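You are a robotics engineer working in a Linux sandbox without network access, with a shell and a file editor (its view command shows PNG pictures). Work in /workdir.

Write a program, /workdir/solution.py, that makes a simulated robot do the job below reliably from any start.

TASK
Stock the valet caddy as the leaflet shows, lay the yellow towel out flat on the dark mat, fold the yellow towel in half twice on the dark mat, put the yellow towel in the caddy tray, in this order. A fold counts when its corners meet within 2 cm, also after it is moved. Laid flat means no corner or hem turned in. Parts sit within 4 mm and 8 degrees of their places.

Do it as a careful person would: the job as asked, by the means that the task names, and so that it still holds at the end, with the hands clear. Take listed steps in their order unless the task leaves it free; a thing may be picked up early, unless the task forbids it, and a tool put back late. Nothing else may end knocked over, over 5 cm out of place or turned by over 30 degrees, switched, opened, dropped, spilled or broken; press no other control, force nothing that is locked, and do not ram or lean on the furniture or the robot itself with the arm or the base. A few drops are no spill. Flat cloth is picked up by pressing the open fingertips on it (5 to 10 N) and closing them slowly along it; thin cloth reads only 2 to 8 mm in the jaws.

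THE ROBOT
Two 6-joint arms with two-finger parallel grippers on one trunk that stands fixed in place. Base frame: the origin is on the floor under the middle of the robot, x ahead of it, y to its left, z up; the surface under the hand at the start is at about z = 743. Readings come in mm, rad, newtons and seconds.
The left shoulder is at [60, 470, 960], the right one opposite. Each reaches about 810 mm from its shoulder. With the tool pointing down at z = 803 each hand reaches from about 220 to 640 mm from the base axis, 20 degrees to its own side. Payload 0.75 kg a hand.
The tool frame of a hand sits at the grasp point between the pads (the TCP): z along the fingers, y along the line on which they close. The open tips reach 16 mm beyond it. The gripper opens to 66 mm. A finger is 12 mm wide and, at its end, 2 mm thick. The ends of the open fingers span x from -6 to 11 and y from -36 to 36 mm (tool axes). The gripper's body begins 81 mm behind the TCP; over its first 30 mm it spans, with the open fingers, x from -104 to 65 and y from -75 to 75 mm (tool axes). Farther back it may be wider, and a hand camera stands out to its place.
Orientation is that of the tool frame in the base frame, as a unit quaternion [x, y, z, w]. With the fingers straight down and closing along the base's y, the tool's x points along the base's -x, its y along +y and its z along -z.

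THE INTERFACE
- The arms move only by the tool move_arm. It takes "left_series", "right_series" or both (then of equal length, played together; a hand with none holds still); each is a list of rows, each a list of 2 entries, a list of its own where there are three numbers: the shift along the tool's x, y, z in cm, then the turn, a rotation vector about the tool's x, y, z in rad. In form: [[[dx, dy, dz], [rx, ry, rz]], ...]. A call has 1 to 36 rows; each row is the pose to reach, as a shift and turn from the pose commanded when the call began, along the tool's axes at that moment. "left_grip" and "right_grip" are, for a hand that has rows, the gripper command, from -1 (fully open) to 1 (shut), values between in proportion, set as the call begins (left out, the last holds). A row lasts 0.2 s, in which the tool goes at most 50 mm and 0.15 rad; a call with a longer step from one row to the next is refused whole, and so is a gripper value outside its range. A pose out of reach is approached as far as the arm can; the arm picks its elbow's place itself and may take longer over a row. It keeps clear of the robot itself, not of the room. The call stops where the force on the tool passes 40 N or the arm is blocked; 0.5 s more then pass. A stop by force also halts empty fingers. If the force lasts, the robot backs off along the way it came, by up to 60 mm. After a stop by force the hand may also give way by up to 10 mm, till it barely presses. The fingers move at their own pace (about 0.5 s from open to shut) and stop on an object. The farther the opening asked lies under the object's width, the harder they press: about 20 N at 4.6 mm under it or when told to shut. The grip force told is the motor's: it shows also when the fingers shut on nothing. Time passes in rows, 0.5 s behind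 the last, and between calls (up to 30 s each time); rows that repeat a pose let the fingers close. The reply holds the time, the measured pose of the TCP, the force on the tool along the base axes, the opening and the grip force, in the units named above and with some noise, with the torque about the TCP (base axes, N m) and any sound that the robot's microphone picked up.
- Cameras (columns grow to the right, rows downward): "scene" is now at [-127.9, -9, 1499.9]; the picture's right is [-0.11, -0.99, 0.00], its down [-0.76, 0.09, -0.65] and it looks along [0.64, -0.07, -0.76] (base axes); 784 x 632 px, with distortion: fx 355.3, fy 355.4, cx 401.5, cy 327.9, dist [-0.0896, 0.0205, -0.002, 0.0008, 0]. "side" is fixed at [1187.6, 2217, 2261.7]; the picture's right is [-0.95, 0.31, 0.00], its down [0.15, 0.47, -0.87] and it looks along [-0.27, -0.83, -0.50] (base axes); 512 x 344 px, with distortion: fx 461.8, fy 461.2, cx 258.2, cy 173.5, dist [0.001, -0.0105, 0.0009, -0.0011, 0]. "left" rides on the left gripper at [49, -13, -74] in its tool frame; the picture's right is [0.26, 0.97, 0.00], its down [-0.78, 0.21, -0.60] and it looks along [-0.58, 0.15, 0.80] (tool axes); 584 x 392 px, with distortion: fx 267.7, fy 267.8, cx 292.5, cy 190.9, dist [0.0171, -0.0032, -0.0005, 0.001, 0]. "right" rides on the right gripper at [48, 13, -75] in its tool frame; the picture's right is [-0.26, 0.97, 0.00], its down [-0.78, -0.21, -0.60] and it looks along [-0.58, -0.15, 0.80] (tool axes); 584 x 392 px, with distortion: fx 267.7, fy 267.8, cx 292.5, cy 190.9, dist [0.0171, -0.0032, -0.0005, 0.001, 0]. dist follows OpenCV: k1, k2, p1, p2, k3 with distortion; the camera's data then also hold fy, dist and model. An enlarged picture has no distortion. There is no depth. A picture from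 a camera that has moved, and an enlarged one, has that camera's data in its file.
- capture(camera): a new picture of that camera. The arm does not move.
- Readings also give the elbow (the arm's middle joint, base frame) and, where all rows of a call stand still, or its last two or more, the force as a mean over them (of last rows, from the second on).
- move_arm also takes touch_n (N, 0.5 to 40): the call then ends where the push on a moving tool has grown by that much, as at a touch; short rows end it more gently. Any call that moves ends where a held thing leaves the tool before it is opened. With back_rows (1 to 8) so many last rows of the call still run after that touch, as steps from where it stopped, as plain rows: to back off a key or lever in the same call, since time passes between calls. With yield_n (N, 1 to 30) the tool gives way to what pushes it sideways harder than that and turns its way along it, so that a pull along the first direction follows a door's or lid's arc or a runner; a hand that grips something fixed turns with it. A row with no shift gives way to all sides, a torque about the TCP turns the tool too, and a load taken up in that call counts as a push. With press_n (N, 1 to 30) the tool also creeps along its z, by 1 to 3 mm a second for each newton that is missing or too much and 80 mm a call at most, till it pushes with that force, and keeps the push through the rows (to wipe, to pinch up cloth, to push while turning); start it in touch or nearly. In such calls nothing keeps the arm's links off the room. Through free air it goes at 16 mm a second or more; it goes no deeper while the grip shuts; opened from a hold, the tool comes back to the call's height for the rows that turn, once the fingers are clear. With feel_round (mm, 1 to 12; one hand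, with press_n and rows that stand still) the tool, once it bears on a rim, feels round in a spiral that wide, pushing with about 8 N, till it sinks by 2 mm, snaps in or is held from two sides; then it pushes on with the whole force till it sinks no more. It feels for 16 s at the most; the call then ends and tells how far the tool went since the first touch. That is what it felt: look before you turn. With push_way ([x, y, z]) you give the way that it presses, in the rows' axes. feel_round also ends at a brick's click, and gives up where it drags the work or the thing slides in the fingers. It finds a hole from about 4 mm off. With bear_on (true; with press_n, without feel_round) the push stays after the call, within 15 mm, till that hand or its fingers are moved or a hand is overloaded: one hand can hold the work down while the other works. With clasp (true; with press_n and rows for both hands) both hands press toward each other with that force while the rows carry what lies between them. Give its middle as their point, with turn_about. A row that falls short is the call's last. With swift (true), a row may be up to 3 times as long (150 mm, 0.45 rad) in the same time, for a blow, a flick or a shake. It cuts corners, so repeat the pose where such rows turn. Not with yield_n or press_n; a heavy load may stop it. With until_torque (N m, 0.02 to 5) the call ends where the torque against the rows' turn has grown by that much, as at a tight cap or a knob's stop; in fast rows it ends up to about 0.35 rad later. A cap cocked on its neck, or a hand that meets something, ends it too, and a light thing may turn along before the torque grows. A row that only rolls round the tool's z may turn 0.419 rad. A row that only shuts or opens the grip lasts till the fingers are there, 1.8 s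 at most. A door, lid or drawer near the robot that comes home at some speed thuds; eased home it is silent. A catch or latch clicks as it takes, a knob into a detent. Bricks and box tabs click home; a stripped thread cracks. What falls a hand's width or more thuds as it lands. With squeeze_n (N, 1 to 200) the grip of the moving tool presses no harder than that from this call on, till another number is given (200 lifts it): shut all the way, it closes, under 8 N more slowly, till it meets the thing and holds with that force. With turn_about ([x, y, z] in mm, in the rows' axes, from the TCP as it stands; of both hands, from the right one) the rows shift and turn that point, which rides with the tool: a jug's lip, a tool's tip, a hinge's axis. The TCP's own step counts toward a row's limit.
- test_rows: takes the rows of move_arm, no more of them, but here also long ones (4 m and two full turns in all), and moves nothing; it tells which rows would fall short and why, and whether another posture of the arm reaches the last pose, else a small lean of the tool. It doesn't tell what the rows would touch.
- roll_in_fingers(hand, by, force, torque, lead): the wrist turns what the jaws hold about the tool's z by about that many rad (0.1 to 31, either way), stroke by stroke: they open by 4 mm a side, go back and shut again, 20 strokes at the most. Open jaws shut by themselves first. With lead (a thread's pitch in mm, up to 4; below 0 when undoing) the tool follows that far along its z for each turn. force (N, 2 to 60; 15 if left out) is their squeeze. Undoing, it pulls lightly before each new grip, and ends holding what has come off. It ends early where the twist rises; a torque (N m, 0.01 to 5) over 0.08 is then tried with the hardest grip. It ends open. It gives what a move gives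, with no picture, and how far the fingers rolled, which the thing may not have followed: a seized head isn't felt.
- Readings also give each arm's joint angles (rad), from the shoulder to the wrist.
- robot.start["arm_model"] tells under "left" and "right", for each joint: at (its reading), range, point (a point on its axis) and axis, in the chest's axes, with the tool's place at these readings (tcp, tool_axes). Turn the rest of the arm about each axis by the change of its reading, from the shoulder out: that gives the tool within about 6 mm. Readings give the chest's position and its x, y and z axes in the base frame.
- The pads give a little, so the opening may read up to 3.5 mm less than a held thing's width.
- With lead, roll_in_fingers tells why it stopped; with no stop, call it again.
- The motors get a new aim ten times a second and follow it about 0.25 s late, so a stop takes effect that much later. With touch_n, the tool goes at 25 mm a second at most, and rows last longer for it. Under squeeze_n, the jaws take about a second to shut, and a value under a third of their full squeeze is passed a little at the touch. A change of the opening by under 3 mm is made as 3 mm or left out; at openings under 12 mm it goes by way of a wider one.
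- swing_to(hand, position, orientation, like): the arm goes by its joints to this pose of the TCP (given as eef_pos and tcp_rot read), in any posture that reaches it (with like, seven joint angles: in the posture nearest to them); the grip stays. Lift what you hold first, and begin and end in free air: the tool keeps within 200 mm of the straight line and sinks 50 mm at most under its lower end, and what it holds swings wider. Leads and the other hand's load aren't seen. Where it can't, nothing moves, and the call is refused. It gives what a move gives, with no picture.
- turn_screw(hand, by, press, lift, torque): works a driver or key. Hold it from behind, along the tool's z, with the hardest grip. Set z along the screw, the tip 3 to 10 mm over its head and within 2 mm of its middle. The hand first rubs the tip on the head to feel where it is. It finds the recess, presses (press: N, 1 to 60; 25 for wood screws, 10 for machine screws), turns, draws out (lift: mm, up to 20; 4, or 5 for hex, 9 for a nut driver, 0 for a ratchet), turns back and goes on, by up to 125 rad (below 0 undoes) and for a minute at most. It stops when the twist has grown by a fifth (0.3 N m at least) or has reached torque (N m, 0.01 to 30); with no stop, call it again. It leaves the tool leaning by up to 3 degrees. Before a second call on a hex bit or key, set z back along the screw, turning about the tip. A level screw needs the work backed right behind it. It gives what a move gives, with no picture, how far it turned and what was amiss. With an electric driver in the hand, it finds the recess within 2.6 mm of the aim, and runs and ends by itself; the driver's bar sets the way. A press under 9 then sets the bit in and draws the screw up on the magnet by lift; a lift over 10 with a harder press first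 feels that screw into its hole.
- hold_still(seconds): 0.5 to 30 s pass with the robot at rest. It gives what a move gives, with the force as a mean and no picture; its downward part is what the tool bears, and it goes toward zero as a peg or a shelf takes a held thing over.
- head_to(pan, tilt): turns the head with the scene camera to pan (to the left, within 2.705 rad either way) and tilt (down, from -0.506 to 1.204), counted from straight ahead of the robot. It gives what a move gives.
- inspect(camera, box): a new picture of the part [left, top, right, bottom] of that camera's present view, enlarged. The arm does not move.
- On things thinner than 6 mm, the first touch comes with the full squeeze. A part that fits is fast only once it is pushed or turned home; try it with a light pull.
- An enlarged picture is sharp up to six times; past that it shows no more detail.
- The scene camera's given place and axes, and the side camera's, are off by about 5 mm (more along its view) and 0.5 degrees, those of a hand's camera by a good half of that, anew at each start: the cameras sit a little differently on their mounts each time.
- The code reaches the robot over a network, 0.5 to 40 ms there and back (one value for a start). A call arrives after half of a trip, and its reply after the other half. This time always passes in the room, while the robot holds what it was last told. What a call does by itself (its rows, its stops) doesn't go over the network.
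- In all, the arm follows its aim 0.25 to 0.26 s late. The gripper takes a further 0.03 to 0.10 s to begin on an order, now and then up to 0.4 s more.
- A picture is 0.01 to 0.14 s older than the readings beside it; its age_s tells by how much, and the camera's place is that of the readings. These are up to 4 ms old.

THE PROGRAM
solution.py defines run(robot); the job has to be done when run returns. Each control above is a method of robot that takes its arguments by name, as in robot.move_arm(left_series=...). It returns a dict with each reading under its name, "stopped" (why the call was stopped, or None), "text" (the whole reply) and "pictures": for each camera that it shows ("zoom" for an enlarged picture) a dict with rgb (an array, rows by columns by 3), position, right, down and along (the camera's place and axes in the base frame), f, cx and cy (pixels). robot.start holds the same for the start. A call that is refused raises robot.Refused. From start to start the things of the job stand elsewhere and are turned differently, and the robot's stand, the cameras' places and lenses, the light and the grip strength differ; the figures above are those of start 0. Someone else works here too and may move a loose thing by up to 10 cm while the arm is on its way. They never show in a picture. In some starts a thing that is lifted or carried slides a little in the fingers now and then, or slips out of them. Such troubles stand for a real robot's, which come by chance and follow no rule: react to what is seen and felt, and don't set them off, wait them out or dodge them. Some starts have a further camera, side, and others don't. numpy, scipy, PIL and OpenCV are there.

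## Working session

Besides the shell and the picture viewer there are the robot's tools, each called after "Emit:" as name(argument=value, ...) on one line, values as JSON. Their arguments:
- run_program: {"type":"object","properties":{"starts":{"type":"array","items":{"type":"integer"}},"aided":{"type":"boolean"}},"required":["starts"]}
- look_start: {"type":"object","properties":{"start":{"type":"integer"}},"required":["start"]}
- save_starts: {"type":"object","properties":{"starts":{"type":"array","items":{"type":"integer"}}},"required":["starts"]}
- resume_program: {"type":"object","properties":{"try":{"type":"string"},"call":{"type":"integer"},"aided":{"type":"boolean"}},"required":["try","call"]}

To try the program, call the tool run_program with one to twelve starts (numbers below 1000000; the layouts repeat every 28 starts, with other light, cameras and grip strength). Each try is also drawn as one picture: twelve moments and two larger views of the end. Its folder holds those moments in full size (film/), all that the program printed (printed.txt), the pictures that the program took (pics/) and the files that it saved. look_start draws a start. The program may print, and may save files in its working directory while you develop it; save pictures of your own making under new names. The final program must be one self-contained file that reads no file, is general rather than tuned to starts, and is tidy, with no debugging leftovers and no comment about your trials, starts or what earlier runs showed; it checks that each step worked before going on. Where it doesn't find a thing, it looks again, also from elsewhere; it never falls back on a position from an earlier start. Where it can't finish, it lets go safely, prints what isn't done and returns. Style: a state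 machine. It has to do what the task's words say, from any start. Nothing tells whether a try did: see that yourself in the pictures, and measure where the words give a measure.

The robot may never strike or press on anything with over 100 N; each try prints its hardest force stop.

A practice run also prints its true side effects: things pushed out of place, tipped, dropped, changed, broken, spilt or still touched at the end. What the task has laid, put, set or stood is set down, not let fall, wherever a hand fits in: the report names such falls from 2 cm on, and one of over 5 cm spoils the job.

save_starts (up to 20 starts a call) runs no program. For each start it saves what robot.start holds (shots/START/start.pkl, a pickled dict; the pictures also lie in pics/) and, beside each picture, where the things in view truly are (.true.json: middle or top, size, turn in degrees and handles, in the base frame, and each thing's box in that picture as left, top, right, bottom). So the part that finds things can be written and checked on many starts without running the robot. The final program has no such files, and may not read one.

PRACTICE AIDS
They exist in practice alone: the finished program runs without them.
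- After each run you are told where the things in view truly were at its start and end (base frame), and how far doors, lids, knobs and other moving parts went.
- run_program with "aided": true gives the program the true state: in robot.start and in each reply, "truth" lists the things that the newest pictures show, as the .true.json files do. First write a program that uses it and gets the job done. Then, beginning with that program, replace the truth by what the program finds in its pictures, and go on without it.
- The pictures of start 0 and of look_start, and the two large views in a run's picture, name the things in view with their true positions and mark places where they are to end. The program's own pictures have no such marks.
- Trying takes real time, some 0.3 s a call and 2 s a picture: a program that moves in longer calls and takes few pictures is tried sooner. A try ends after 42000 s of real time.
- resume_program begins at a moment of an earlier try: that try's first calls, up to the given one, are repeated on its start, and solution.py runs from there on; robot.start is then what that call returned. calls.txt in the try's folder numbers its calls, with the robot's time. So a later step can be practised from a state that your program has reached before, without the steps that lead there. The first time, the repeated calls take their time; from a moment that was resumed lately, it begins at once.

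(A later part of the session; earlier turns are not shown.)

```bash
cd /workdir && cat src/20_arm.py src/30_calibration.py
```

```text
# ---------------------------------------------------------------- the arms

class Arm:
    """One arm's kinematics, with its calibrated joint offsets and its joints' friction."""

    JOINTS = [0, 1, 3, 4, 5, 6]
    LAG_RISING = np.array([3.0, 10.0, 8.0, 3.0, 2.0, 4.0]) / 1000
    LAG_FALLING = np.array([-3.0, -25.0, -6.0, -3.0, -9.0, -4.0]) / 1000
    LOWEST = np.array([-2.0, -1.2, 0.55, -1.5, 0.2, -2.9])
    HIGHEST = np.array([2.0, 1.15, 2.7, 1.5, 2.1, 2.9])

    def __init__(self, name, start):
        model, chest = start["arm_model"][name], np.array(start["chest position"])
        self.name = name
        self.side = 1.0 if name == "left" else -1.0
        self.home = np.array(model["at"])[self.JOINTS]
        self.home_axes = unit(np.array(model["axis"])[self.JOINTS])
        self.home_points = np.array(model["point"])[self.JOINTS] + chest
        self.home_tcp = np.array(model["tcp"]) + chest
        self.home_tool = Rotation.from_matrix(np.array(model["tool_axes"]).T).as_matrix()
        self.shoulder = self.home_points[1]
        self.offsets = np.zeros(6)      # true joint angles less the readings
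        self.mount = np.zeros(6)        # the camera's shift and turn on its mount
        self.lag = np.zeros(6)          # commanded joint angles less the readings
        self.load = None                # the part that the fingers hold
        self.read(start)
        self.eye_point = self.eye(View(start["pictures"][name]))[0]

    def read(self, reply):
        rough = np.array(reply[self.name + "_joint angles"])[self.JOINTS]
        self.told_point = np.array(reply[self.name + "_eef_pos"])
        self.told_axes = Rotation.from_quat(reply[self.name + "_tcp_rot"]).as_matrix()
        self.joints = self.refine(self.told_point, self.told_axes, rough)[0]
        self.width = reply[self.name + "_width"]
        self.force = np.array(reply[self.name + "_contact_force"])

    def forward(self, joints):
        """The TCP, the tool's axes and the Jacobian at these joint angles."""
        turn, shift = np.eye(3), np.zeros(3)
        axes, points = [], []
        for axis, point, angle in zip(self.home_axes, self.home_points, joints - self.home):
            axes.append(turn @ axis)
            points.append(turn @ point + shift)
            turn = turn @ turned(axis * angle)
            shift = points[-1] - turn @ point
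        tcp = turn @ self.home_tcp + shift
        jacobian = np.hstack([np.cross(axes, tcp - np.array(points)), axes]).T
        return tcp, turn @ self.home_tool, jacobian

    def refine(self, point, axes, joints):
        for _ in range(20):
            tcp, tool, jacobian = self.forward(joints)
            error = np.r_[point - tcp, turn_of(axes @ tool.T)]
            if length(error[:3]) < 0.05 and length(error[3:]) < 2e-4:
                return joints, True
            step = np.linalg.lstsq(jacobian, error, rcond=None)[0]
            joints = joints + step * min(1.0, 0.5 / np.abs(step).max())
        return joints, False

    def azimuth(self, point):
        return bearing(point[:2] - self.shoulder[:2])

    def solve(self, place, slack=0.0):
        """The joint readings that truly put the tool at a place; None if it is out of reach."""
        axes = place.axes
        wrist = place.point - length(self.home_tcp - self.home_points[4]) * axes[:, 2]
        if length(wrist - self.shoulder) > length(np.diff(self.home_points[[1, 2, 4]], axis=0)).sum():
            return None
        azimuth = self.azimuth(wrist)
        seed = np.array([-self.side * azimuth, 0.3, 1.3, 0.0, 1.2, self.side * (place.yaw - azimuth)])
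        joints, found = self.refine(place.point, axes, seed)
        joints = joints - self.offsets
        within = np.all(joints > self.LOWEST - slack) and np.all(joints < self.HIGHEST + slack)
        return joints if found and within else None

    def reaches(self, *places):
        return all(self.solve(place) is not None for place in places)

    @property
    def place(self):
        """Where the tool truly is."""
        tcp, axes, _ = self.forward(self.joints + self.offsets)
        lean = unit(axes[:2, 2]) * math.acos(np.clip(-axes[2, 2], -1, 1))
        upright = turned([-lean[1], lean[0], 0.0]) @ axes
        near = self.side * (self.joints[5] + self.joints[3] - self.joints[0])
        return Place(tcp, near + wrap(bearing(-upright[:, 0]) - near), lean)

    def lag_after(self, lag, step):
        """The friction's lag once the joints have been asked to turn by a step."""
        share = np.clip(np.abs(step) / 0.003, 0, 1)
        falling = self.LAG_FALLING.copy()
        falling[1] *= length(self.told_point[:2] - self.shoulder[:2]) / 330
        return lag + share * (np.where(step > 0, self.LAG_RISING, falling) - lag)

    def camera(self, joints, eye, offsets, mount):
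        """The true origin and axes of the hand camera; eye is its told place on the tool."""
        tcp, axes, _ = self.forward(joints + offsets)
        return tcp + axes @ (eye[0] + mount[:3]), axes @ turned(mount[3:]) @ eye[1]

    def eye(self, view):
        return self.told_axes.T @ (view.origin - self.told_point), self.told_axes.T @ view.axes

    def finger_outlines(self):
        """For each finger, points in the tool's axes whose hull encloses it."""
        half = self.width / 2
        shape = np.array([[x, y, z] for z, xs, ys in FINGER_SECTIONS for x in xs for y in ys])
        return [(shape + [0, half, 0]) * [1, side, 1] for side in (1, -1)]

    def leaning(self, point, yaw=None, most=0.7, spare=12.0):
        """The most upright place, leaning away from the shoulder, that reaches a point."""
        way = unit(point[:2] - self.shoulder[:2])
        for angle in np.arange(0.0, most + 0.01, 0.05):
            place = Place(np.array(point, float), bearing(way) if yaw is None else yaw, way * angle)
            if self.reaches(place.shifted(at(way * spare, spare))):
                return place
        raise Trouble(f"the {self.name} hand does not reach {np.round(point)}")

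    def aimed(self, target, distance, yaw, lean):
        """The place from which the camera sees a target just beyond the open fingertips."""
        axes = Place(target, yaw, lean).axes
        return Place(target - axes @ (self.eye_point + distance * SIGHT_LINE), yaw, lean)

    def viewpoints(self, target, distance, lowest):
        """Places from which to look down on a target, the best first and each from another side."""
        azimuth, found = self.azimuth(target), []
        for roll in (0.0, 0.8, -0.8, 1.6, -1.6, 2.4, -2.4):
            for outward in np.arange(0.0, 0.9, 0.1):
                lean = outward * heading(azimuth) - 0.3 * heading(azimuth + roll)
                place = self.aimed(target, distance, azimuth + roll, lean)
                if place.point[2] > lowest and self.reaches(place, self.aimed(target, distance, azimuth + roll, 0.9 * lean)):
                    found.append((outward + 0.05 * abs(place.yaw - self.place.yaw), place))
                    break
        return [place for _, place in sorted(found, key=lambda pair: pair[0])]

    def within_reach(self, place):
        """A place in free air, leaning further outward if that is needed to reach it."""
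        way = unit(place.point[:2] - self.shoulder[:2])
        for angle in np.arange(0.0, 1.2, 0.05):
            leant = replace(place, lean=place.lean + way * angle)
            if self.reaches(leant, leant.shifted(at(way * 8, 0.0))):
                return leant
        raise Trouble(f"the {self.name} hand does not reach {np.round(place.point)}")


SIGHT_LINE = np.array([-0.32, 0.0, 0.947])      # in the tool's axes
# A finger's cross sections in the tool's axes: z, its extent in x, and in y beyond the pad.
FINGER_SECTIONS = [(17.0, (-5.0, 7.0), (0.0, 3.0)),
                   (-14.0, (-8.0, 15.0), (0.0, 14.0)),
                   (-36.0, (-11.0, 17.0), (0.0, 38.0)),
                   (-70.0, (-16.0, 15.0), (0.0, 36.0))]


class Rig:
    """The robot's controls in terms of true places."""

    def __init__(self, robot):
        self.robot = robot
        self.left, self.right = self.arms = [Arm(name, robot.start) for name in ("left", "right")]

    def other(self, arm):
        return self.right if arm is self.left else self.left

    def _read(self, reply):
        for arm in self.arms:
            arm.read(reply)
        return reply

    def wait(self, seconds):
        self._read(self.robot.hold_still(seconds=seconds))

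    @staticmethod
    def _steps(paths, speed):
        """The paths cut into rows, with the same number of rows for each arm."""
        steps = {arm: [] for arm in paths}
        starts = {arm: arm.place for arm in paths}
        for goals in zip(*paths.values()):
            goals = dict(zip(paths, goals))
            count = max(max(length(goal.point - starts[arm].point),
                            330 * length(turn_of(goal.axes @ starts[arm].axes.T)),
                            330 * abs(goal.yaw - starts[arm].yaw))
                        for arm, goal in goals.items()) / (0.2 * speed)
            count = max(1, math.ceil(count))
            for arm, goal in goals.items():
                steps[arm] += [starts[arm].toward(goal, (i + 1) / count) for i in range(count)]
            starts = goals
        return steps

    def move(self, paths, speed=200.0, opening=None, pause=0, **options):
        """Takes each arm through its places (mm a second); returns why it stopped, or None."""
        paths = {arm: path if isinstance(path, list) else [path] for arm, path in paths.items()}
        plans = {}
        for arm, steps in self._steps(paths, speed).items():
            plans[arm] = [arm.solve(step, slack=0.1) for step in steps + steps[-1:] * pause]
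            if any(joints is None for joints in plans[arm]):
                raise Trouble(f"a way is out of the {arm.name} hand's reach")
        count = len(next(iter(plans.values())))
        for first in range(0, count, 36):
            call = dict(options)
            lags = {}
            for arm, plan in plans.items():
                call[arm.name + "_series"], lags[arm] = self._rows(arm, plan[first:first + 36])
            stopped = self._call(call, plans, opening)
            for arm, lag in lags.items():
                arm.lag = lag * (0.0 if stopped else 1.0)
            if stopped:
                return stopped
        return None

    @staticmethod
    def _rows(arm, plan):
        """Rows that lead the joints by their friction's lag, and the lag at their end."""
        origin, axes, _ = arm.forward(arm.joints + arm.lag)
        rows, lag, last = [], arm.lag, arm.joints
        shift, turn = np.zeros(3), np.eye(3)
        for joints in plan:
            lag, last = arm.lag_after(lag, joints - last), joints
            tcp, tool, _ = arm.forward(joints + lag)
            step, swing = axes.T @ (tcp - origin) - shift, turn_of(turn.T @ axes.T @ tool)
            share = 1 / max(1.0, length(step) / 49, length(swing) / 0.147)
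            shift, turn = shift + share * step, turn @ turned(share * swing)
            rows.append([(shift / 10).tolist(), turn_of(turn).tolist()])
        return rows, lag

    def _call(self, call, arms, opening):
        if opening is not None:
            for arm in arms:
                call[arm.name + "_grip"] = float(np.clip(1 - 2 * opening / FULL_OPENING, -1, 1))
        try:
            reply = self._read(self.robot.move_arm(**call))
        except self.robot.Refused as refusal:
            raise Trouble(f"a move was refused: {refusal}") from None
        return reply["stopped"] or ("out of reach" if "out of reach" in reply["text"] else None)

    def stay(self, arms, rows=1, opening=None, **options):
        """Rows that stand still, to work the fingers or to press."""
        call = {arm.name + "_series": [[[0, 0, 0], [0, 0, 0]]] * rows for arm in arms}
        return self._call({**call, **options}, arms, opening)

    def go(self, paths, **options):
        """A move that has to reach its end."""
        stopped = self.move(paths, **options)
        if stopped:
            raise Trouble(f"a move ended early: {stopped}")

    def settle(self, arm, goal, spot=np.zeros(3), within=1.0, tries=3):
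        """Corrects sideways until a spot that rides with the tool stands where the goal has it."""
        for _ in range(tries):
            here = arm.place
            miss = (goal.world(spot) - here.world(spot))[:2]
            trace('  settle', miss, here.point[2] - goal.point[2], length(here.lean - goal.lean) * 1000)  # dev
            if length(miss) < within:
                return
            self.go({arm: here.shifted(at(0.8 * miss, -0.7))}, pause=3)

    def travel(self, arm, goal, height=TRAVEL_Z, **options):
        """Goes up, over and down to a place."""
        here = arm.place
        path = [goal]
        if goal.point[2] < height - 5:
            path.insert(0, arm.within_reach(goal.at_height(height)))
        if here.point[2] < height - 15:
            path.insert(0, arm.within_reach(here.at_height(height)))
        self.go({arm: path}, **options)

    def rest(self, arm):
        """Draws a hand back to its own side, out of the other's way."""
        goal = Place(at(arm.shoulder[:2] + [270.0, 0.0], TRAVEL_Z + 40), 0.0)
        if length(arm.place.point - goal.point) > 60:
            self.travel(arm, goal)

    def _true_view(self, arm, picture):
        view = View(picture)
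        view.joints, view.eye = arm.joints, arm.eye(view)
        view.origin, view.axes = arm.camera(arm.joints, view.eye, arm.offsets, arm.mount)
        hidden = np.zeros(view.free.shape, np.uint8)
        for outline in arm.finger_outlines():
            pixels = view.project(arm.place.world(outline)).clip(-5000, 5000)
            cv2.fillConvexPoly(hidden, cv2.convexHull(pixels.round().astype(np.int32)), 1)
        view.free = ~grown(hidden, 0.02 * view.lens[0, 0])
        return view

    def look(self, arm):
        return self._true_view(arm, self.robot.capture(camera=arm.name)["pictures"][arm.name])

    def enlarge(self, arm, view, points, margin=0.0):
        """An enlarged picture of the part of a present view that holds the points."""
        pixels = view.project(points).reshape(-1, 2)
        low = np.clip(pixels.min(0) - margin, 0, view.size - 12)
        high = np.clip(pixels.max(0) + margin, low + 10, view.size - 1)
        reply = self.robot.inspect(camera=arm.name, box=[int(v) for v in (*low, *high)])
        return self._true_view(arm, reply["pictures"]["zoom"])


# ---------------------------------------------------------------- calibration on the mat

def mat_edge_pixels(view):
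    """Pixels where dark grey meets the bench's beige, each with a step to its light side."""
    colour = blurred(view.rgb, 1.2)
    light = colour.mean(2)
    slope = np.dstack(np.gradient(light)[::-1])
    steep = length(slope)
    rows, columns = np.nonzero((steep > 0.07 * light + 2) & view.free)
    pixels, normal = np.c_[columns, rows].astype(float), unit(slope[rows, columns])
    before, here, after = (pick(steep, pixels + k * normal) for k in (-1, 0, 1))
    crest = (here > before) & (here >= after)
    pixels += normal * ((before - after) / np.minimum(2 * (before - 2 * here + after), -1e-3))[:, None]
    for reach in (4, 6):
        dark, bright = pick(colour, pixels - reach * normal), pick(colour, pixels + reach * normal) + 1
        ratio = dark / bright
        crest &= (ratio.mean(1) > 0.2) & (ratio.mean(1) < 0.62)
        crest &= (ratio[:, 2] > 1.08 * ratio[:, 0]) & (ratio[:, 2] < 1.9 * ratio[:, 0])
        crest &= (ratio[:, 1] > 0.97 * ratio[:, 0]) & (ratio[:, 1] < ratio[:, 2])
        crest &= bright[:, 0] > 1.02 * bright[:, 2]
    return pixels[crest], normal[crest]


def mat_edge_points(view):
    """Those pixels laid on the mat's level, with their outward normals there."""
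    pixels, normal = mat_edge_pixels(view)
    if len(pixels) == 0:
        return pixels, pixels, pixels
    points = view.on_level(pixels, MAT_Z)
    along = unit((view.on_level(pixels + across(normal), MAT_Z) - points)[:, :2])
    near = length(points - view.origin) < 3.0 * (view.origin[2] - MAT_Z)
    return pixels[near], points[near, :2], across(along)[near]


def rough_mat(views):
    """The mat's middle by a vote of the edges seen; None if too little of it shows."""
    found = [mat_edge_points(view)[1:] for view in views]
    points, normals = (np.vstack(part) for part in zip(*found))
    middle = []
    for axis, (low, high) in enumerate([(DECK_X + 130, 700), (-350, 350)]):
        square = np.abs(normals[:, axis]) > 0.9
        votes = points[square, axis] - np.sign(normals[square, axis]) * MAT_HALF[axis]
        counts, bins = np.histogram(votes, np.arange(low, high, 5.0))
        counts = ndimage.gaussian_filter1d(counts.astype(float), 5, mode="constant") * 12
        if counts.max() < 40:
            return None
        middle.append(bins[counts.argmax()])
    return Frame(np.array(middle), 0.0)


def calibrate(rig, mat, shots):
    """Fits both arms' joint offsets and camera mounts, and the mat's place, to the mat's
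    edges in the shots (pairs of arm and view). Returns the mat and the misfit in pixels."""
    spread = np.r_[np.tile([.015, .015, .02, .05, .05, .05, 3, 3, 4, .005, .005, .005], 2), 200, 200, .1]
    guess = np.r_[np.zeros(24), mat.origin, mat.yaw]
    sides = np.array([[1.0, 0.0], [0.0, 1.0], [-1.0, 0.0], [0.0, -1.0]])

    def unpack(values, arm):
        part = values[12 * rig.arms.index(arm):][:12]
        return part[:6], part[6:], Frame(values[24:26], values[26])

    def misfits(values, matches):
        errors = []
        for (arm, view), (sights, side) in zip(shots, matches):
            offsets, mount, frame = unpack(values, arm)
            origin, axes = arm.camera(view.joints, view.eye, offsets, mount)
            outward = frame.world(sides) - frame.origin
            facing = ((origin[:2] - frame.world(sides * MAT_HALF)) * outward).sum(1) > 0
            edges = at(frame.world(sides * MAT_HALF), np.where(facing, BENCH_Z, MAT_Z))
            planes = unit(np.cross(at(across(outward), 0.0), edges - origin)) @ axes
            errors.append((sights * planes[side]).sum(1) * view.lens[0, 0])
        return np.concatenate(errors)

    values = guess.copy()
    for gate, scale in ((110, 20.0), (50, 6.0), (18, 2.0), (6, 0.6)):
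        matches = []
        for arm, view in shots:
            offsets, mount, frame = unpack(values, arm)
            view.origin, view.axes = arm.camera(view.joints, view.eye, offsets, mount)
            pixels, points, normals = mat_edge_points(view)
            local = frame.local(points)
            fit = frame.local(frame.origin + normals) @ sides.T
            side = fit.argmax(1)
            beyond = ((local - (sides * MAT_HALF)[side]) * sides[side]).sum(1)
            keep = (fit.max(1, initial=0) > 0.9) & (np.abs(beyond) < gate)
            keep &= np.all(np.abs(local) < MAT_HALF + gate, 1)
            sights = unit(view.sight(pixels[keep])) if keep.any() else np.zeros((0, 3))
            matches.append((sights[::3], side[keep][::3]))

        def cost(trial):
            errors = misfits(trial, matches) / scale
            return np.r_[0.4 * np.sign(errors) * np.sqrt(np.log1p(errors ** 2)), (trial - guess) / spread]

        values = least_squares(cost, values, x_scale=spread, max_nfev=15).x
    for arm in rig.arms:
        arm.offsets, arm.mount, mat = unpack(values, arm)
    seen = {arm: sum(len(side) for (own, _), (_, side) in zip(shots, matches) if own is arm)
            for arm in rig.arms}
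    if min(seen.values()) < 200:
        return mat, math.inf
    return mat, float(np.median(np.abs(misfits(values, matches))))


# Looks at the mat for the left hand, mirrored for the right: the bearing off the mat as seen
# from the shoulder, the distance, the height, the roll, and the lean outward and to the left.
SURVEY = [(-0.2, 590, 1060, 2.0, 0.4, 0.0), (-0.1, 460, 1040, 0.5, -0.1, -0.3),
          (-0.1, 460, 990, 0.5, -0.4, 0.3), (-0.1, 590, 980, -0.1, 0.7, 0.0),
          (0.3, 320, 1060, -0.5, 0.5, -0.5), (0.5, 410, 980, -1.6, -0.2, -0.2),
          (0.4, 410, 980, -2.0, 0.2, -0.1), (0.2, 350, 1040, -2.6, 0.8, 0.3)]


def survey(rig, arm, middle, stretch=1.0):
    """Looks at the mat from many sides; returns pairs of arm and view."""
    shots = []
    for swing, distance, z, roll, outward, sideways in SURVEY:
        azimuth = arm.azimuth(middle) + arm.side * swing
        way = heading(azimuth)
        place = Place(at(arm.shoulder[:2] + stretch * distance * way, z), azimuth + arm.side * roll,
                      outward * way + arm.side * sideways * across(way))
        if arm.reaches(place):
            rig.go({arm: place}, opening=FULL_OPENING, pause=2)
            shots.append((arm, rig.look(arm)))
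    rig.rest(arm)
    return shots
```

```bash
cd /workdir && cat src/40_kit.py src/50_handling.py
```

```text
# ---------------------------------------------------------------- seeing the kit

@dataclass(frozen=True)
class Shape:
    """A turned part: its size, and the height above its foot at which it is gripped."""
    height: float
    radius: float
    top_radius: float
    shoulder: float
    cap: float
    grip: float


BOTTLE = Shape(height=120.0, radius=21.0, top_radius=13.0, shoulder=88.0, cap=16.5, grip=76.0)
STICK = Shape(height=85.0, radius=12.0, top_radius=12.0, shoulder=85.0, cap=0.0, grip=65.0)


@dataclass(frozen=True)
class Part:
    name: str
    shape: Shape
    colour: str


PARTS = [Part("glass cleaner bottle", BOTTLE, "blue"), Part("wax bottle", BOTTLE, "orange"),
         Part("wheel cleaner bottle", BOTTLE, "red"), Part("touch-up paint stick", STICK, "black"),
         Part("lacquer stick", STICK, "white"), Part("door seal stick", STICK, "green"),
         Part("lock oil stick", STICK, "purple")]
# Hue and its tolerance in degrees, and the least saturation.
HUES = {"red": (0, 11, 0.5), "orange": (22, 10, 0.55), "yellow": (49, 14, 0.42), "green": (127, 28, 0.25),
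        "teal": (188, 14, 0.25), "blue": (220, 14, 0.5), "purple": (270, 22, 0.22)}

# The caddy in its own frame: a block with holes, and the tray toward -y.
BLOCK_Z, HOLE_Z, TRAY_Z = 780.0, 748.0, 744.0
BLOCK = np.array([[-102.0, 42.0], [102.0, 42.0], [102.0, 161.0], [-102.0, 161.0]])
TRAY_MIDDLE, TRAY_HALF = np.array([0.0, -59.0]), 96.0
HOLES = {BOTTLE: np.array([[x, 126.5] for x in (-68.0, 0.0, 68.0)]),
         STICK: np.array([[x, 67.5] for x in (-76.5, -25.5, 25.5, 76.5)])}
HOLE_PLAY = 2.0


def ramp(value, low, high):
    return np.clip((value - low) / (high - low), 0, 1)


def likeness(rgb, colour):
    """How much each pixel looks like a colour, from 0 to 1."""
    hue, saturation, value = cv2.split(cv2.cvtColor(blurred(rgb, 0.8) / 255, cv2.COLOR_RGB2HSV))
    light = np.percentile(value, 85)
    if colour == "white":
        return ramp(saturation, 0.13, 0.07) * ramp(value, 0.85 * light, 1.12 * light)
    if colour == "black":
        return ramp(value / (blurred(value, 20) + 0.03), 0.85, 0.55) * ramp(saturation * value, 0.1, 0.06)
    middle, tolerance, least = HUES[colour]
    return (ramp(np.abs((hue - middle + 180) % 360 - 180), 1.2 * tolerance, 0.8 * tolerance)
            * ramp(saturation, 0.85 * least, 1.15 * least) * ramp(value, 0.08, 0.16))


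def plan_grid(low, high, step):
    """Points on the bench, indexed by x and then by y."""
    return np.dstack(np.meshgrid(*(np.arange(a, b, step) for a, b in zip(low, high)), indexing="ij"))


def ring(radius, count=32):
    """A circle as short edge segments."""
    angles = np.linspace(0, 2 * math.pi, count, endpoint=False)
    return radius * heading(angles[:, None] + [0.0, 0.02])


def line(start, end, count=10):
    shares = np.linspace(0.05, 0.95, count)[:, None] + [0.0, 0.01]
    return start + shares[..., None] * (end - start)


def fit_edges(view, model, spans):
    """The values, each within its span, at which the model's edge segments best meet edges
    in the picture, and the contrast along them there."""
    spans = np.array(spans, float)
    values = np.zeros(len(spans))
    steps = np.linspace(-1, 1, 21 if len(spans) < 4 else 11)
    trials = np.array(list(itertools.product(steps, repeat=len(spans))), np.float32)
    for share in (1.0, 0.25, 0.08):
        segments = model(values)
        seen = view.sees(segments[:, 0])
        if seen.sum() < 12:
            return values, 0.0
        pixels = view.project(segments[seen])
        normals = across(unit(pixels[:, 1] - pixels[:, 0]))
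        shifts = np.array([((view.project(model(values + change)[seen, 0]) - pixels[:, 0]) * normals).sum(1)
                           for change in np.diag(share * spans)], np.float32)
        reach = math.ceil(np.abs(shifts).sum(0).max()) + 8
        spots = pixels[:, :1] + np.arange(-reach, reach, 0.25)[:, None] * normals[:, None]
        width = max(1.0, 0.5 * (steps[1] - steps[0]) * np.abs(shifts).max())
        colours = pick(view.rgb, spots)
        slopes = ndimage.gaussian_filter1d(colours, 4 * width, axis=1, order=1) * 10 * width
        slopes /= colours.mean((1, 2), keepdims=True) + 25
        strength = np.sqrt(length(slopes) * (pick(view.free, spots) > 0.99))
        scores = strength[np.arange(len(pixels)), np.rint((trials @ shifts + reach) * 4).astype(int)]
        best = (scores.mean(1) - 0.01 * ((values / spans + share * trials) ** 2).sum(1)).argmax()
        values = values + share * spans * trials[best]
    return values, float(scores[best].mean() ** 2)


def part_edges(shape, foot, axis, eye):
    """The edges by which a part with this foot and axis shows to an eye."""
    side = unit(np.cross(axis, eye - foot))
    plane = np.array([side, np.cross(axis, side)])      # its second axis points away from the eye
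    rim = ring(shape.top_radius - 0.3)
    edges = [foot + shape.height * axis + rim[:17] @ plane,
             foot + (shape.height - shape.cap) * axis + rim[17:] @ plane,
             foot + axis + ring(shape.radius - 0.3)[19:30] @ plane]
    for sign in (1, -1):
        base = foot + sign * shape.radius * side
        edges.append(line(base + 0.1 * shape.shoulder * axis, base + shape.shoulder * axis, 12))
    return np.concatenate(edges)


def find_parts(views, parts, low, high):
    """Where the parts stand within a rectangle of the bench, and how sure each is (0 to 1)."""
    step = 3.0
    grid = plan_grid(np.subtract(low, 40), np.add(high, 40), step)
    totals, weights = ({part: np.zeros(grid.shape[:2]) for part in parts} for _ in range(2))

    def mean_over(image, radius, inner=None):
        offsets = length(plan_grid([-36, -36], [37, 37], step))
        kernel = ((offsets <= radius) & (offsets >= (inner or 0))).astype(np.float32)
        return cv2.filter2D(image, -1, kernel / kernel.sum())

    for view in views:
        for part in parts:
            shape = part.shape
            body = likeness(view.rgb, part.colour) * view.free
            top = likeness(view.rgb, "white") * view.free if shape is BOTTLE else body
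            high_up, lower = (at(grid, BENCH_Z + z) for z in (shape.height, 0.85 * shape.shoulder))
            face, rim = view.sample(top, high_up), shape.top_radius
            score = mean_over(face, rim - 3) - 1.1 * mean_over(face, rim + 9, rim + 3)
            if shape is BOTTLE:
                score = np.minimum(score + 0.3, 2 * mean_over(view.sample(body, lower), shape.radius - 2))
            elif part.colour == "black":
                column = [view.sample(body, at(grid, BENCH_Z + z)) for z in (12, 52, 68)]
                flank = sum(mean_over(face, rim - 4) - 0.8 * mean_over(face, rim + 12, rim + 4)
                            for face in column) / len(column)
                score = flank + 0.3 * score
            elif part.colour == "white":
                capped = sum(likeness(view.rgb, other.colour) for other in PARTS if other.shape is BOTTLE)
                score = score - 3 * mean_over(view.sample(capped, high_up), rim + 7)
            weight = mean_over(view.sample(view.free, high_up), rim + 6) > 0.97
            weight = weight * ramp(-unit(high_up - view.origin)[..., 2], 0.45, 0.75)
            totals[part] += weight * np.maximum(score, 0)
            weights[part] += weight
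    found = {}
    for part in parts:
        scores = totals[part] / (weights[part] + 0.3)
        best = np.unravel_index(scores.argmax(), scores.shape)
        found[part] = grid[best], float(scores[best])
    return found


def measure_standing(view, shape, foot):
    """The foot of an upright part, refined on its edges; None if they do not show."""
    shift, contrast = fit_edges(
        view, lambda shift: part_edges(shape, foot + at(shift, 0.0), UP, view.origin), [18, 18])
    return foot + at(shift, 0.0) if contrast > 0.12 else None


def find_caddy(views, low, high):
    """The caddy's frame within a rectangle of the bench, and how sure it is (0 to 1)."""
    step = 4.0
    grid = plan_grid(np.subtract(low, 200), np.add(high, 200), step)
    points = at(grid, BLOCK_Z)
    votes, counts = np.zeros(grid.shape[:2]), np.zeros(grid.shape[:2])
    for view in views:
        value = view.rgb.max(2)
        teal = likeness(view.rgb, "teal")
        if teal.sum() > 300:
            teal = teal * (value > 0.62 * np.percentile(value[teal > 0.5], 70))
        seen = view.sees(points) & (unit(points - view.origin)[..., 2] < -0.5)
        votes += seen * (2 * view.sample(teal, points) - 1)
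        counts += seen
    evidence = (votes / np.maximum(counts, 1)).astype(np.float32)
    around, best = plan_grid([-208, -208], [209, 209], step), (0.0, None)
    for yaw in np.arange(-math.pi, math.pi, 0.06):
        local = Frame(np.zeros(2), yaw).local(around)
        beyond = (np.abs(local) - BLOCK[2]).max(-1)
        pattern = np.where(beyond < 0, np.where(local[..., 1] > BLOCK[0, 1], 1.0, 0.25), -1.0 * (beyond < 20))
        for shape, holes in HOLES.items():
            pattern[length(local[..., None, :] - holes).min(-1) < shape.radius] = -2.0
        scores = cv2.filter2D(evidence, -1, (pattern / np.abs(pattern).sum()).astype(np.float32))
        if scores.max() > best[0]:
            best = float(scores.max()), Frame(grid[np.unravel_index(scores.argmax(), scores.shape)], yaw)
    return best[1], best[0]


def measure_caddy(view, caddy, filled=()):
    """The caddy's frame, refined on the block's outline and its empty holes; None if they do
    not show."""
    edges = [line(BLOCK[i - 1], BLOCK[i], 10) for i in range(4)]
    for shape, holes in HOLES.items():
        edges += [hole + ring(shape.radius + HOLE_PLAY, 20) for hole in holes
                  if not any(length(hole - other) < 1 for other in filled)]
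    edges = np.concatenate(edges)

    def moved(values):
        block = Frame(caddy.world(BLOCK.mean(0)) + values[:2], caddy.yaw + values[2])
        return Frame(block.world(-BLOCK.mean(0)), block.yaw)

    values, contrast = fit_edges(view, lambda values: at(moved(values).world(edges), BLOCK_Z), [8, 8, 0.06])
    trace('caddy contrast', contrast)  # dev
    return moved(values) if contrast > 0.25 else None


def caddy_drawings(view):
    """The corner pixels of dark four-sided drawings on white paper, the squarest first."""
    colour = blurred(view.rgb, 0.7)
    value, chroma = colour.max(2), np.ptp(colour, axis=2)
    paper = (chroma < 0.16 * value) & (value > 0.7 * np.percentile(value[view.free], 90))
    found = []
    for contour in cv2.findContours(paper.astype(np.uint8), cv2.RETR_LIST, cv2.CHAIN_APPROX_NONE)[0]:
        area, hull = cv2.contourArea(contour), cv2.convexHull(contour)
        if area < 0.003 * view.lens[0, 0] ** 2 or len(hull) < 4:
            continue
        corners = cv2.approxPolyN(hull.astype(np.float32), 4).reshape(-1, 2)
        inside = cv2.fillConvexPoly(np.zeros(paper.shape, np.uint8), hull, 1) > 0
        red, green, blue = np.median(colour[inside], 0)
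        filling = area / (cv2.contourArea(corners) + 1)
        if (len(corners) == 4 and filling > 0.88 and view.free[inside].all()
                and min(green, blue) > 1.2 * red and paper[inside].mean() < 0.3):
            found.append((filling, corners))
    return [corners for _, corners in sorted(found, key=lambda pair: -pair[0])]


def read_drawing(view, corners):
    """Each part's hole as a drawing of the caddy from above shows it; None if it does not."""
    if cv2.contourArea(corners, oriented=True) > 0:
        corners = corners[::-1]
    outline = np.float32([[-102, -161], [102, -161], [102, 161], [-102, 161]])
    patch = plan_grid([-1, -1], [1.01, 1.01], 0.1).reshape(-1, 2)
    patch = patch[length(patch) <= 1]
    maps = {part: likeness(view.rgb, part.colour) for part in PARTS}
    maps[PARTS[4]] = ramp(view.rgb.min(2) / np.percentile(view.rgb.min(2), 90), 0.45, 0.65)
    for turn in range(4):
        warp = cv2.getPerspectiveTransform(outline, np.roll(corners, turn, 0).astype(np.float32))
        layout, clear = {}, True
        for shape, holes in HOLES.items():
            parts = [part for part in PARTS if part.shape is shape]
            spots = cv2.perspectiveTransform(holes[:, None] + (shape.radius + 8) * patch, warp)
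            shares = np.array([pick(maps[part], spots).mean(1) * (part.colour != "black") for part in parts])
            trace('shares', turn, shares)  # dev
            for row, column in zip(*linear_sum_assignment(-shares)):
                layout[parts[row]] = holes[column]
                rivals = np.delete(shares[row], column).max()
                clear &= parts[row].colour == "black" or shares[row, column] > 0.03 + 2 * rivals
        if clear:
            return layout
    return None


# ---------------------------------------------------------------- handling the parts

HOVER_Z = 905.0     # the open fingers clear the bottles


def hand_points(opening):
    """Points on the fingers, the camera and the gripper's body, in the tool's axes."""
    points = []
    for (z0, xs0, ys0), (z1, xs1, ys1) in zip(FINGER_SECTIONS, FINGER_SECTIONS[1:]):
        for share in np.linspace(0, 1, 5):
            xs, ys = (np.add(a, share * np.subtract(b, a)) for a, b in ((xs0, xs1), (ys0, ys1)))
            points += [[x, side * (opening / 2 + y), z0 + share * (z1 - z0)] for side in (1, -1)
                       for x in np.linspace(*xs, 3) for y in np.linspace(*ys, 3)]
    points += [[x, y, -62] for x in (35, 55, 75) for y in (-35, 0, 35)]
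    points += [[x, y, -81] for x in np.linspace(-104, 65, 9) for y in np.linspace(-75, 75, 7)]
    return np.array(points)


def clearance(place, opening, standing):
    """How far the hand at a place stays from the robot's deck and the standing parts."""
    points = place.world(hand_points(opening))
    gaps = [np.maximum(points[:, 0] - DECK_X, points[:, 2] - DECK_Z)]
    for shape, foot in standing:
        apart, above = length(points[:, :2] - foot[:2]), points[:, 2] - foot[2]
        gaps += [np.maximum(apart - shape.radius, above - shape.height + shape.cap),
                 np.maximum(apart - shape.top_radius, above - shape.height)]
    return np.min(gaps)


@dataclass
class Load:
    """How an upright part sits in the fingers: its foot in the tool's axes, and how far the
    tool leans along its heading."""
    shape: Shape
    foot: np.ndarray
    pitch: float

    @classmethod
    def planned(cls, shape, pitch):
        return cls(shape, shape.grip * np.array([math.sin(pitch), 0.0, math.cos(pitch)]), pitch)

    @property
    def axis(self):
        return -np.array([math.sin(self.pitch), 0.0, math.cos(self.pitch)])

    @property
    def opening(self):
        return 2 * self.shape.radius + 11

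    def place(self, foot, yaw):
        """The tool's place with the part upright on this foot."""
        place = Place(np.zeros(3), yaw, self.pitch * heading(yaw))
        return place.shifted(foot - place.world(self.foot))


def best_grip(arm, loads, foot, standing):
    """The load and tool place that suit a part standing on this foot best."""
    best = (-math.inf, None, None)
    for load, roll in itertools.product(loads, np.arange(-2.6, 2.61, 0.13)):
        place = load.place(foot, arm.azimuth(foot) + roll)
        gap = clearance(place, load.opening, standing)
        merit = min(gap, 8) + 0.3 * min(gap, 25) - 20 * abs(load.pitch) - 0.7 * abs(roll)
        spare = at(10 * heading(arm.azimuth(foot)), 50.0)
        if merit > best[0] and arm.reaches(place, place.shifted(spare)):
            best = (merit, load, place)
            chosen = gap  # dev
    if best[1] is None:
        raise Trouble(f"the {arm.name} hand does not reach {np.round(foot)}")
    trace('  grip gap', chosen, 'pitch', best[1].pitch, 'roll', best[2].yaw - arm.azimuth(foot))  # dev
    return best[1:]


def grips(shape):
    return [Load.planned(shape, pitch) for pitch in (0.0, 0.12, -0.12, 0.25, -0.25, 0.4)]


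def measure_held(view, tool, load):
    """The load as the hand's picture shows it, however it has slid or tipped in the fingers;
    None if the part's edges do not show."""
    def changed(values, slide):
        foot = load.foot - (slide + values[3]) * load.axis + [values[0], values[2], 0.0]
        return replace(load, foot=foot, pitch=load.pitch + (values[0] - values[1]) / load.shape.height)

    def edges(moved):
        return part_edges(load.shape, tool.world(moved.foot), tool.axes @ moved.axis, view.origin)

    fits = [(*fit_edges(view, lambda values: edges(changed(values, slide)), [6, 3, 2, 3.5]), slide)
            for slide in (0, 6, -6, 12, 18, 24, 30)]
    values, contrast, slide = max(fits, key=lambda fit: fit[1] * (1 - 0.004 * abs(fit[2])))
    trace('  held', values, slide, contrast, [fit[1] for fit in fits])  # dev
    return changed(values, slide) if contrast > 0.1 else None


def check_load(rig, arm):
    """Makes sure that the part is still in the fingers, and takes in how it sits there."""
    if abs(arm.width - 2 * arm.load.shape.radius) > 7:
        arm.load = None
        raise Trouble("a part is not in the fingers")
    view = rig.look(arm)
    keep('held', view, tool=arm.place, load=(arm.load.foot, arm.load.pitch, arm.load.shape.height))  # dev
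    arm.load = measure_held(view, arm.place, arm.load) or arm.load
    return view


def pick_up(rig, arm, part, foot, loads, standing):
    """Takes an upright part, after a close look for it, and lifts it a little."""
    for _ in range(3):
        load, place = best_grip(arm, loads, foot, standing)
        hover = arm.within_reach(place.at_height(HOVER_Z))
        rig.travel(arm, hover, height=HOVER_Z + 30, opening=load.opening, pause=2)
        view = rig.look(arm)
        xy, sure = find_parts([view], [part], foot[:2] - 110, foot[:2] + 110)[part]
        keep('hover', view, part=part.name, foot=foot)  # dev
        seen = measure_standing(view, part.shape, at(xy, foot[2])) if sure > 0.35 else None
        trace(part.colour, 'seen', sure, xy - foot[:2], None if seen is None else seen - foot)  # dev
        if seen is None:
            break
        moved, foot = length(seen - foot), seen
        if moved < 15:
            return grasp(rig, arm, load, foot, place.yaw)
    raise Trouble(f"the {part.name} is not where it was")


def grasp(rig, arm, load, foot, yaw):
    place = load.place(foot, yaw)
    above = place.at_height(foot[2] + load.shape.height + TIP + 10)
    rig.go({arm: above}, speed=80, pause=3)
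    rig.settle(arm, above, within=2.0)
    if rig.move({arm: place}, touch_n=14, pause=2) and arm.place.point[2] > place.point[2] + 8:
        rig.go({arm: above}, speed=80)
        raise Trouble("the fingers met something on the way down")
    rig.settle(arm, place, within=2.0, tries=2)
    rig.stay([arm], 3, opening=0.0)
    up = UP @ arm.place.axes
    arm.load = Load(load.shape, arm.place.local(foot) * [1, 0, 1], math.atan2(-up[0], -up[2]))
    trace('  shut', arm.width, arm.place.local(foot), up * 1000)  # dev
    rig.move({arm: arm.load.place(foot + 25 * UP, yaw)}, speed=80, pause=1)
    check_load(rig, arm)


def carry(rig, arm, foot, yaw, standing, lowest=BENCH_Z + 25):
    """Brings the held part's foot to a point, as low as the standing parts allow."""
    load, here = arm.load, arm.place
    start = here.world(load.foot)
    shares = np.linspace(0, 1, 40)
    track = start + shares[:, None] * (foot - start)
    level = max(lowest, start[2], foot[2])
    for level in np.arange(level, BENCH_Z + 165, 15):
        places = [load.place(at(point, level), here.yaw + share * (yaw - here.yaw))
                  for point, share in zip(track, shares)]
        if (all(clearance(place, arm.width, standing) > 25 for place in places)
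                and np.all(track[:, 0] > DECK_X + load.shape.radius + 20)
                and all(level > other[2] + shape.height + 22
                        or length(track[:, :2] - other[:2]).min() > shape.radius + load.shape.radius + 25
                        for shape, other in standing)):
            break
    path = [arm.within_reach(load.place(at(start, level), here.yaw)),
            arm.within_reach(load.place(at(foot, level), yaw)), load.place(foot, yaw)]
    trace('  carry at', level)  # dev
    for goal, speed in zip(path, (100, 180, 80)):
        if length(goal.point - arm.place.point) > 6 or goal is path[-1]:
            stopped = rig.move({arm: goal}, speed=speed, pause=2)
            if arm.width < 2 * load.shape.radius - 7:
                arm.load = None
                raise Trouble("a part slipped out of the fingers")
            if stopped:
                raise Trouble(f"a carry ended early: {stopped}")


def release(rig, arm):
    """Opens a little and draws the fingers straight up off the part."""
    load, arm.load = arm.load, None
    rig.stay([arm], 3, opening=load.opening - 2)
    here = arm.place
    rise = here.world(load.foot)[2] + load.shape.height + TIP + 15 - here.point[2]
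    rig.go({arm: here.shifted(0.4 * rise * UP)}, speed=50)
    rig.go({arm: arm.within_reach(here.shifted(rise * UP))}, speed=100)
    rig.go({arm: arm.within_reach(here.at_height(HOVER_Z + 30))})


def set_down(rig, arm, spot, standing):
    """Stands the held part on a spot and lets go; returns its foot."""
    yaw = best_grip(arm, [arm.load], spot, standing)[1].yaw
    carry(rig, arm, spot + 30 * UP, yaw, standing)
    check_load(rig, arm)
    rig.go({arm: arm.load.place(spot + 10 * UP, yaw)}, speed=50, pause=1)
    for _ in range(3):
        rig.move({arm: arm.load.place(spot - 3 * UP, yaw)}, touch_n=12, pause=2)
        foot = arm.place.world(arm.load.foot)
        trace('  set', foot - spot, arm.force)  # dev
        if foot[2] < spot[2] + 3:
            break
    release(rig, arm)
    return at(foot, spot[2])


def sink_into(rig, arm, hole, yaw):
    """Lowers the held part into a hole; tells whether it went in and down to the bottom."""
    load, rim = arm.load, at(hole, BLOCK_Z)
    for height in (12, 6):
        rig.go({arm: load.place(rim + height * UP, yaw)}, speed=40, pause=3)
    rig.settle(arm, load.place(rim + 6 * UP, yaw), load.foot, within=0.8, tries=4)
    here = arm.place
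    stopped = rig.move({arm: here.shifted(rim - 9 * UP - here.world(load.foot))}, touch_n=14, pause=2)
    trace('  enter', bool(stopped), arm.place.world(load.foot) - rim, arm.force)  # dev
    if arm.place.world(load.foot)[2] > BLOCK_Z - 4.5:
        return False
    for _ in range(3):
        stopped = rig.move({arm: load.place(at(hole, HOLE_Z), yaw)}, touch_n=14, pause=2)
        trace('  sink', bool(stopped), arm.place.world(load.foot) - rim, arm.force)  # dev
        if arm.place.world(load.foot)[2] < HOLE_Z + 6:
            return True
    return False
```

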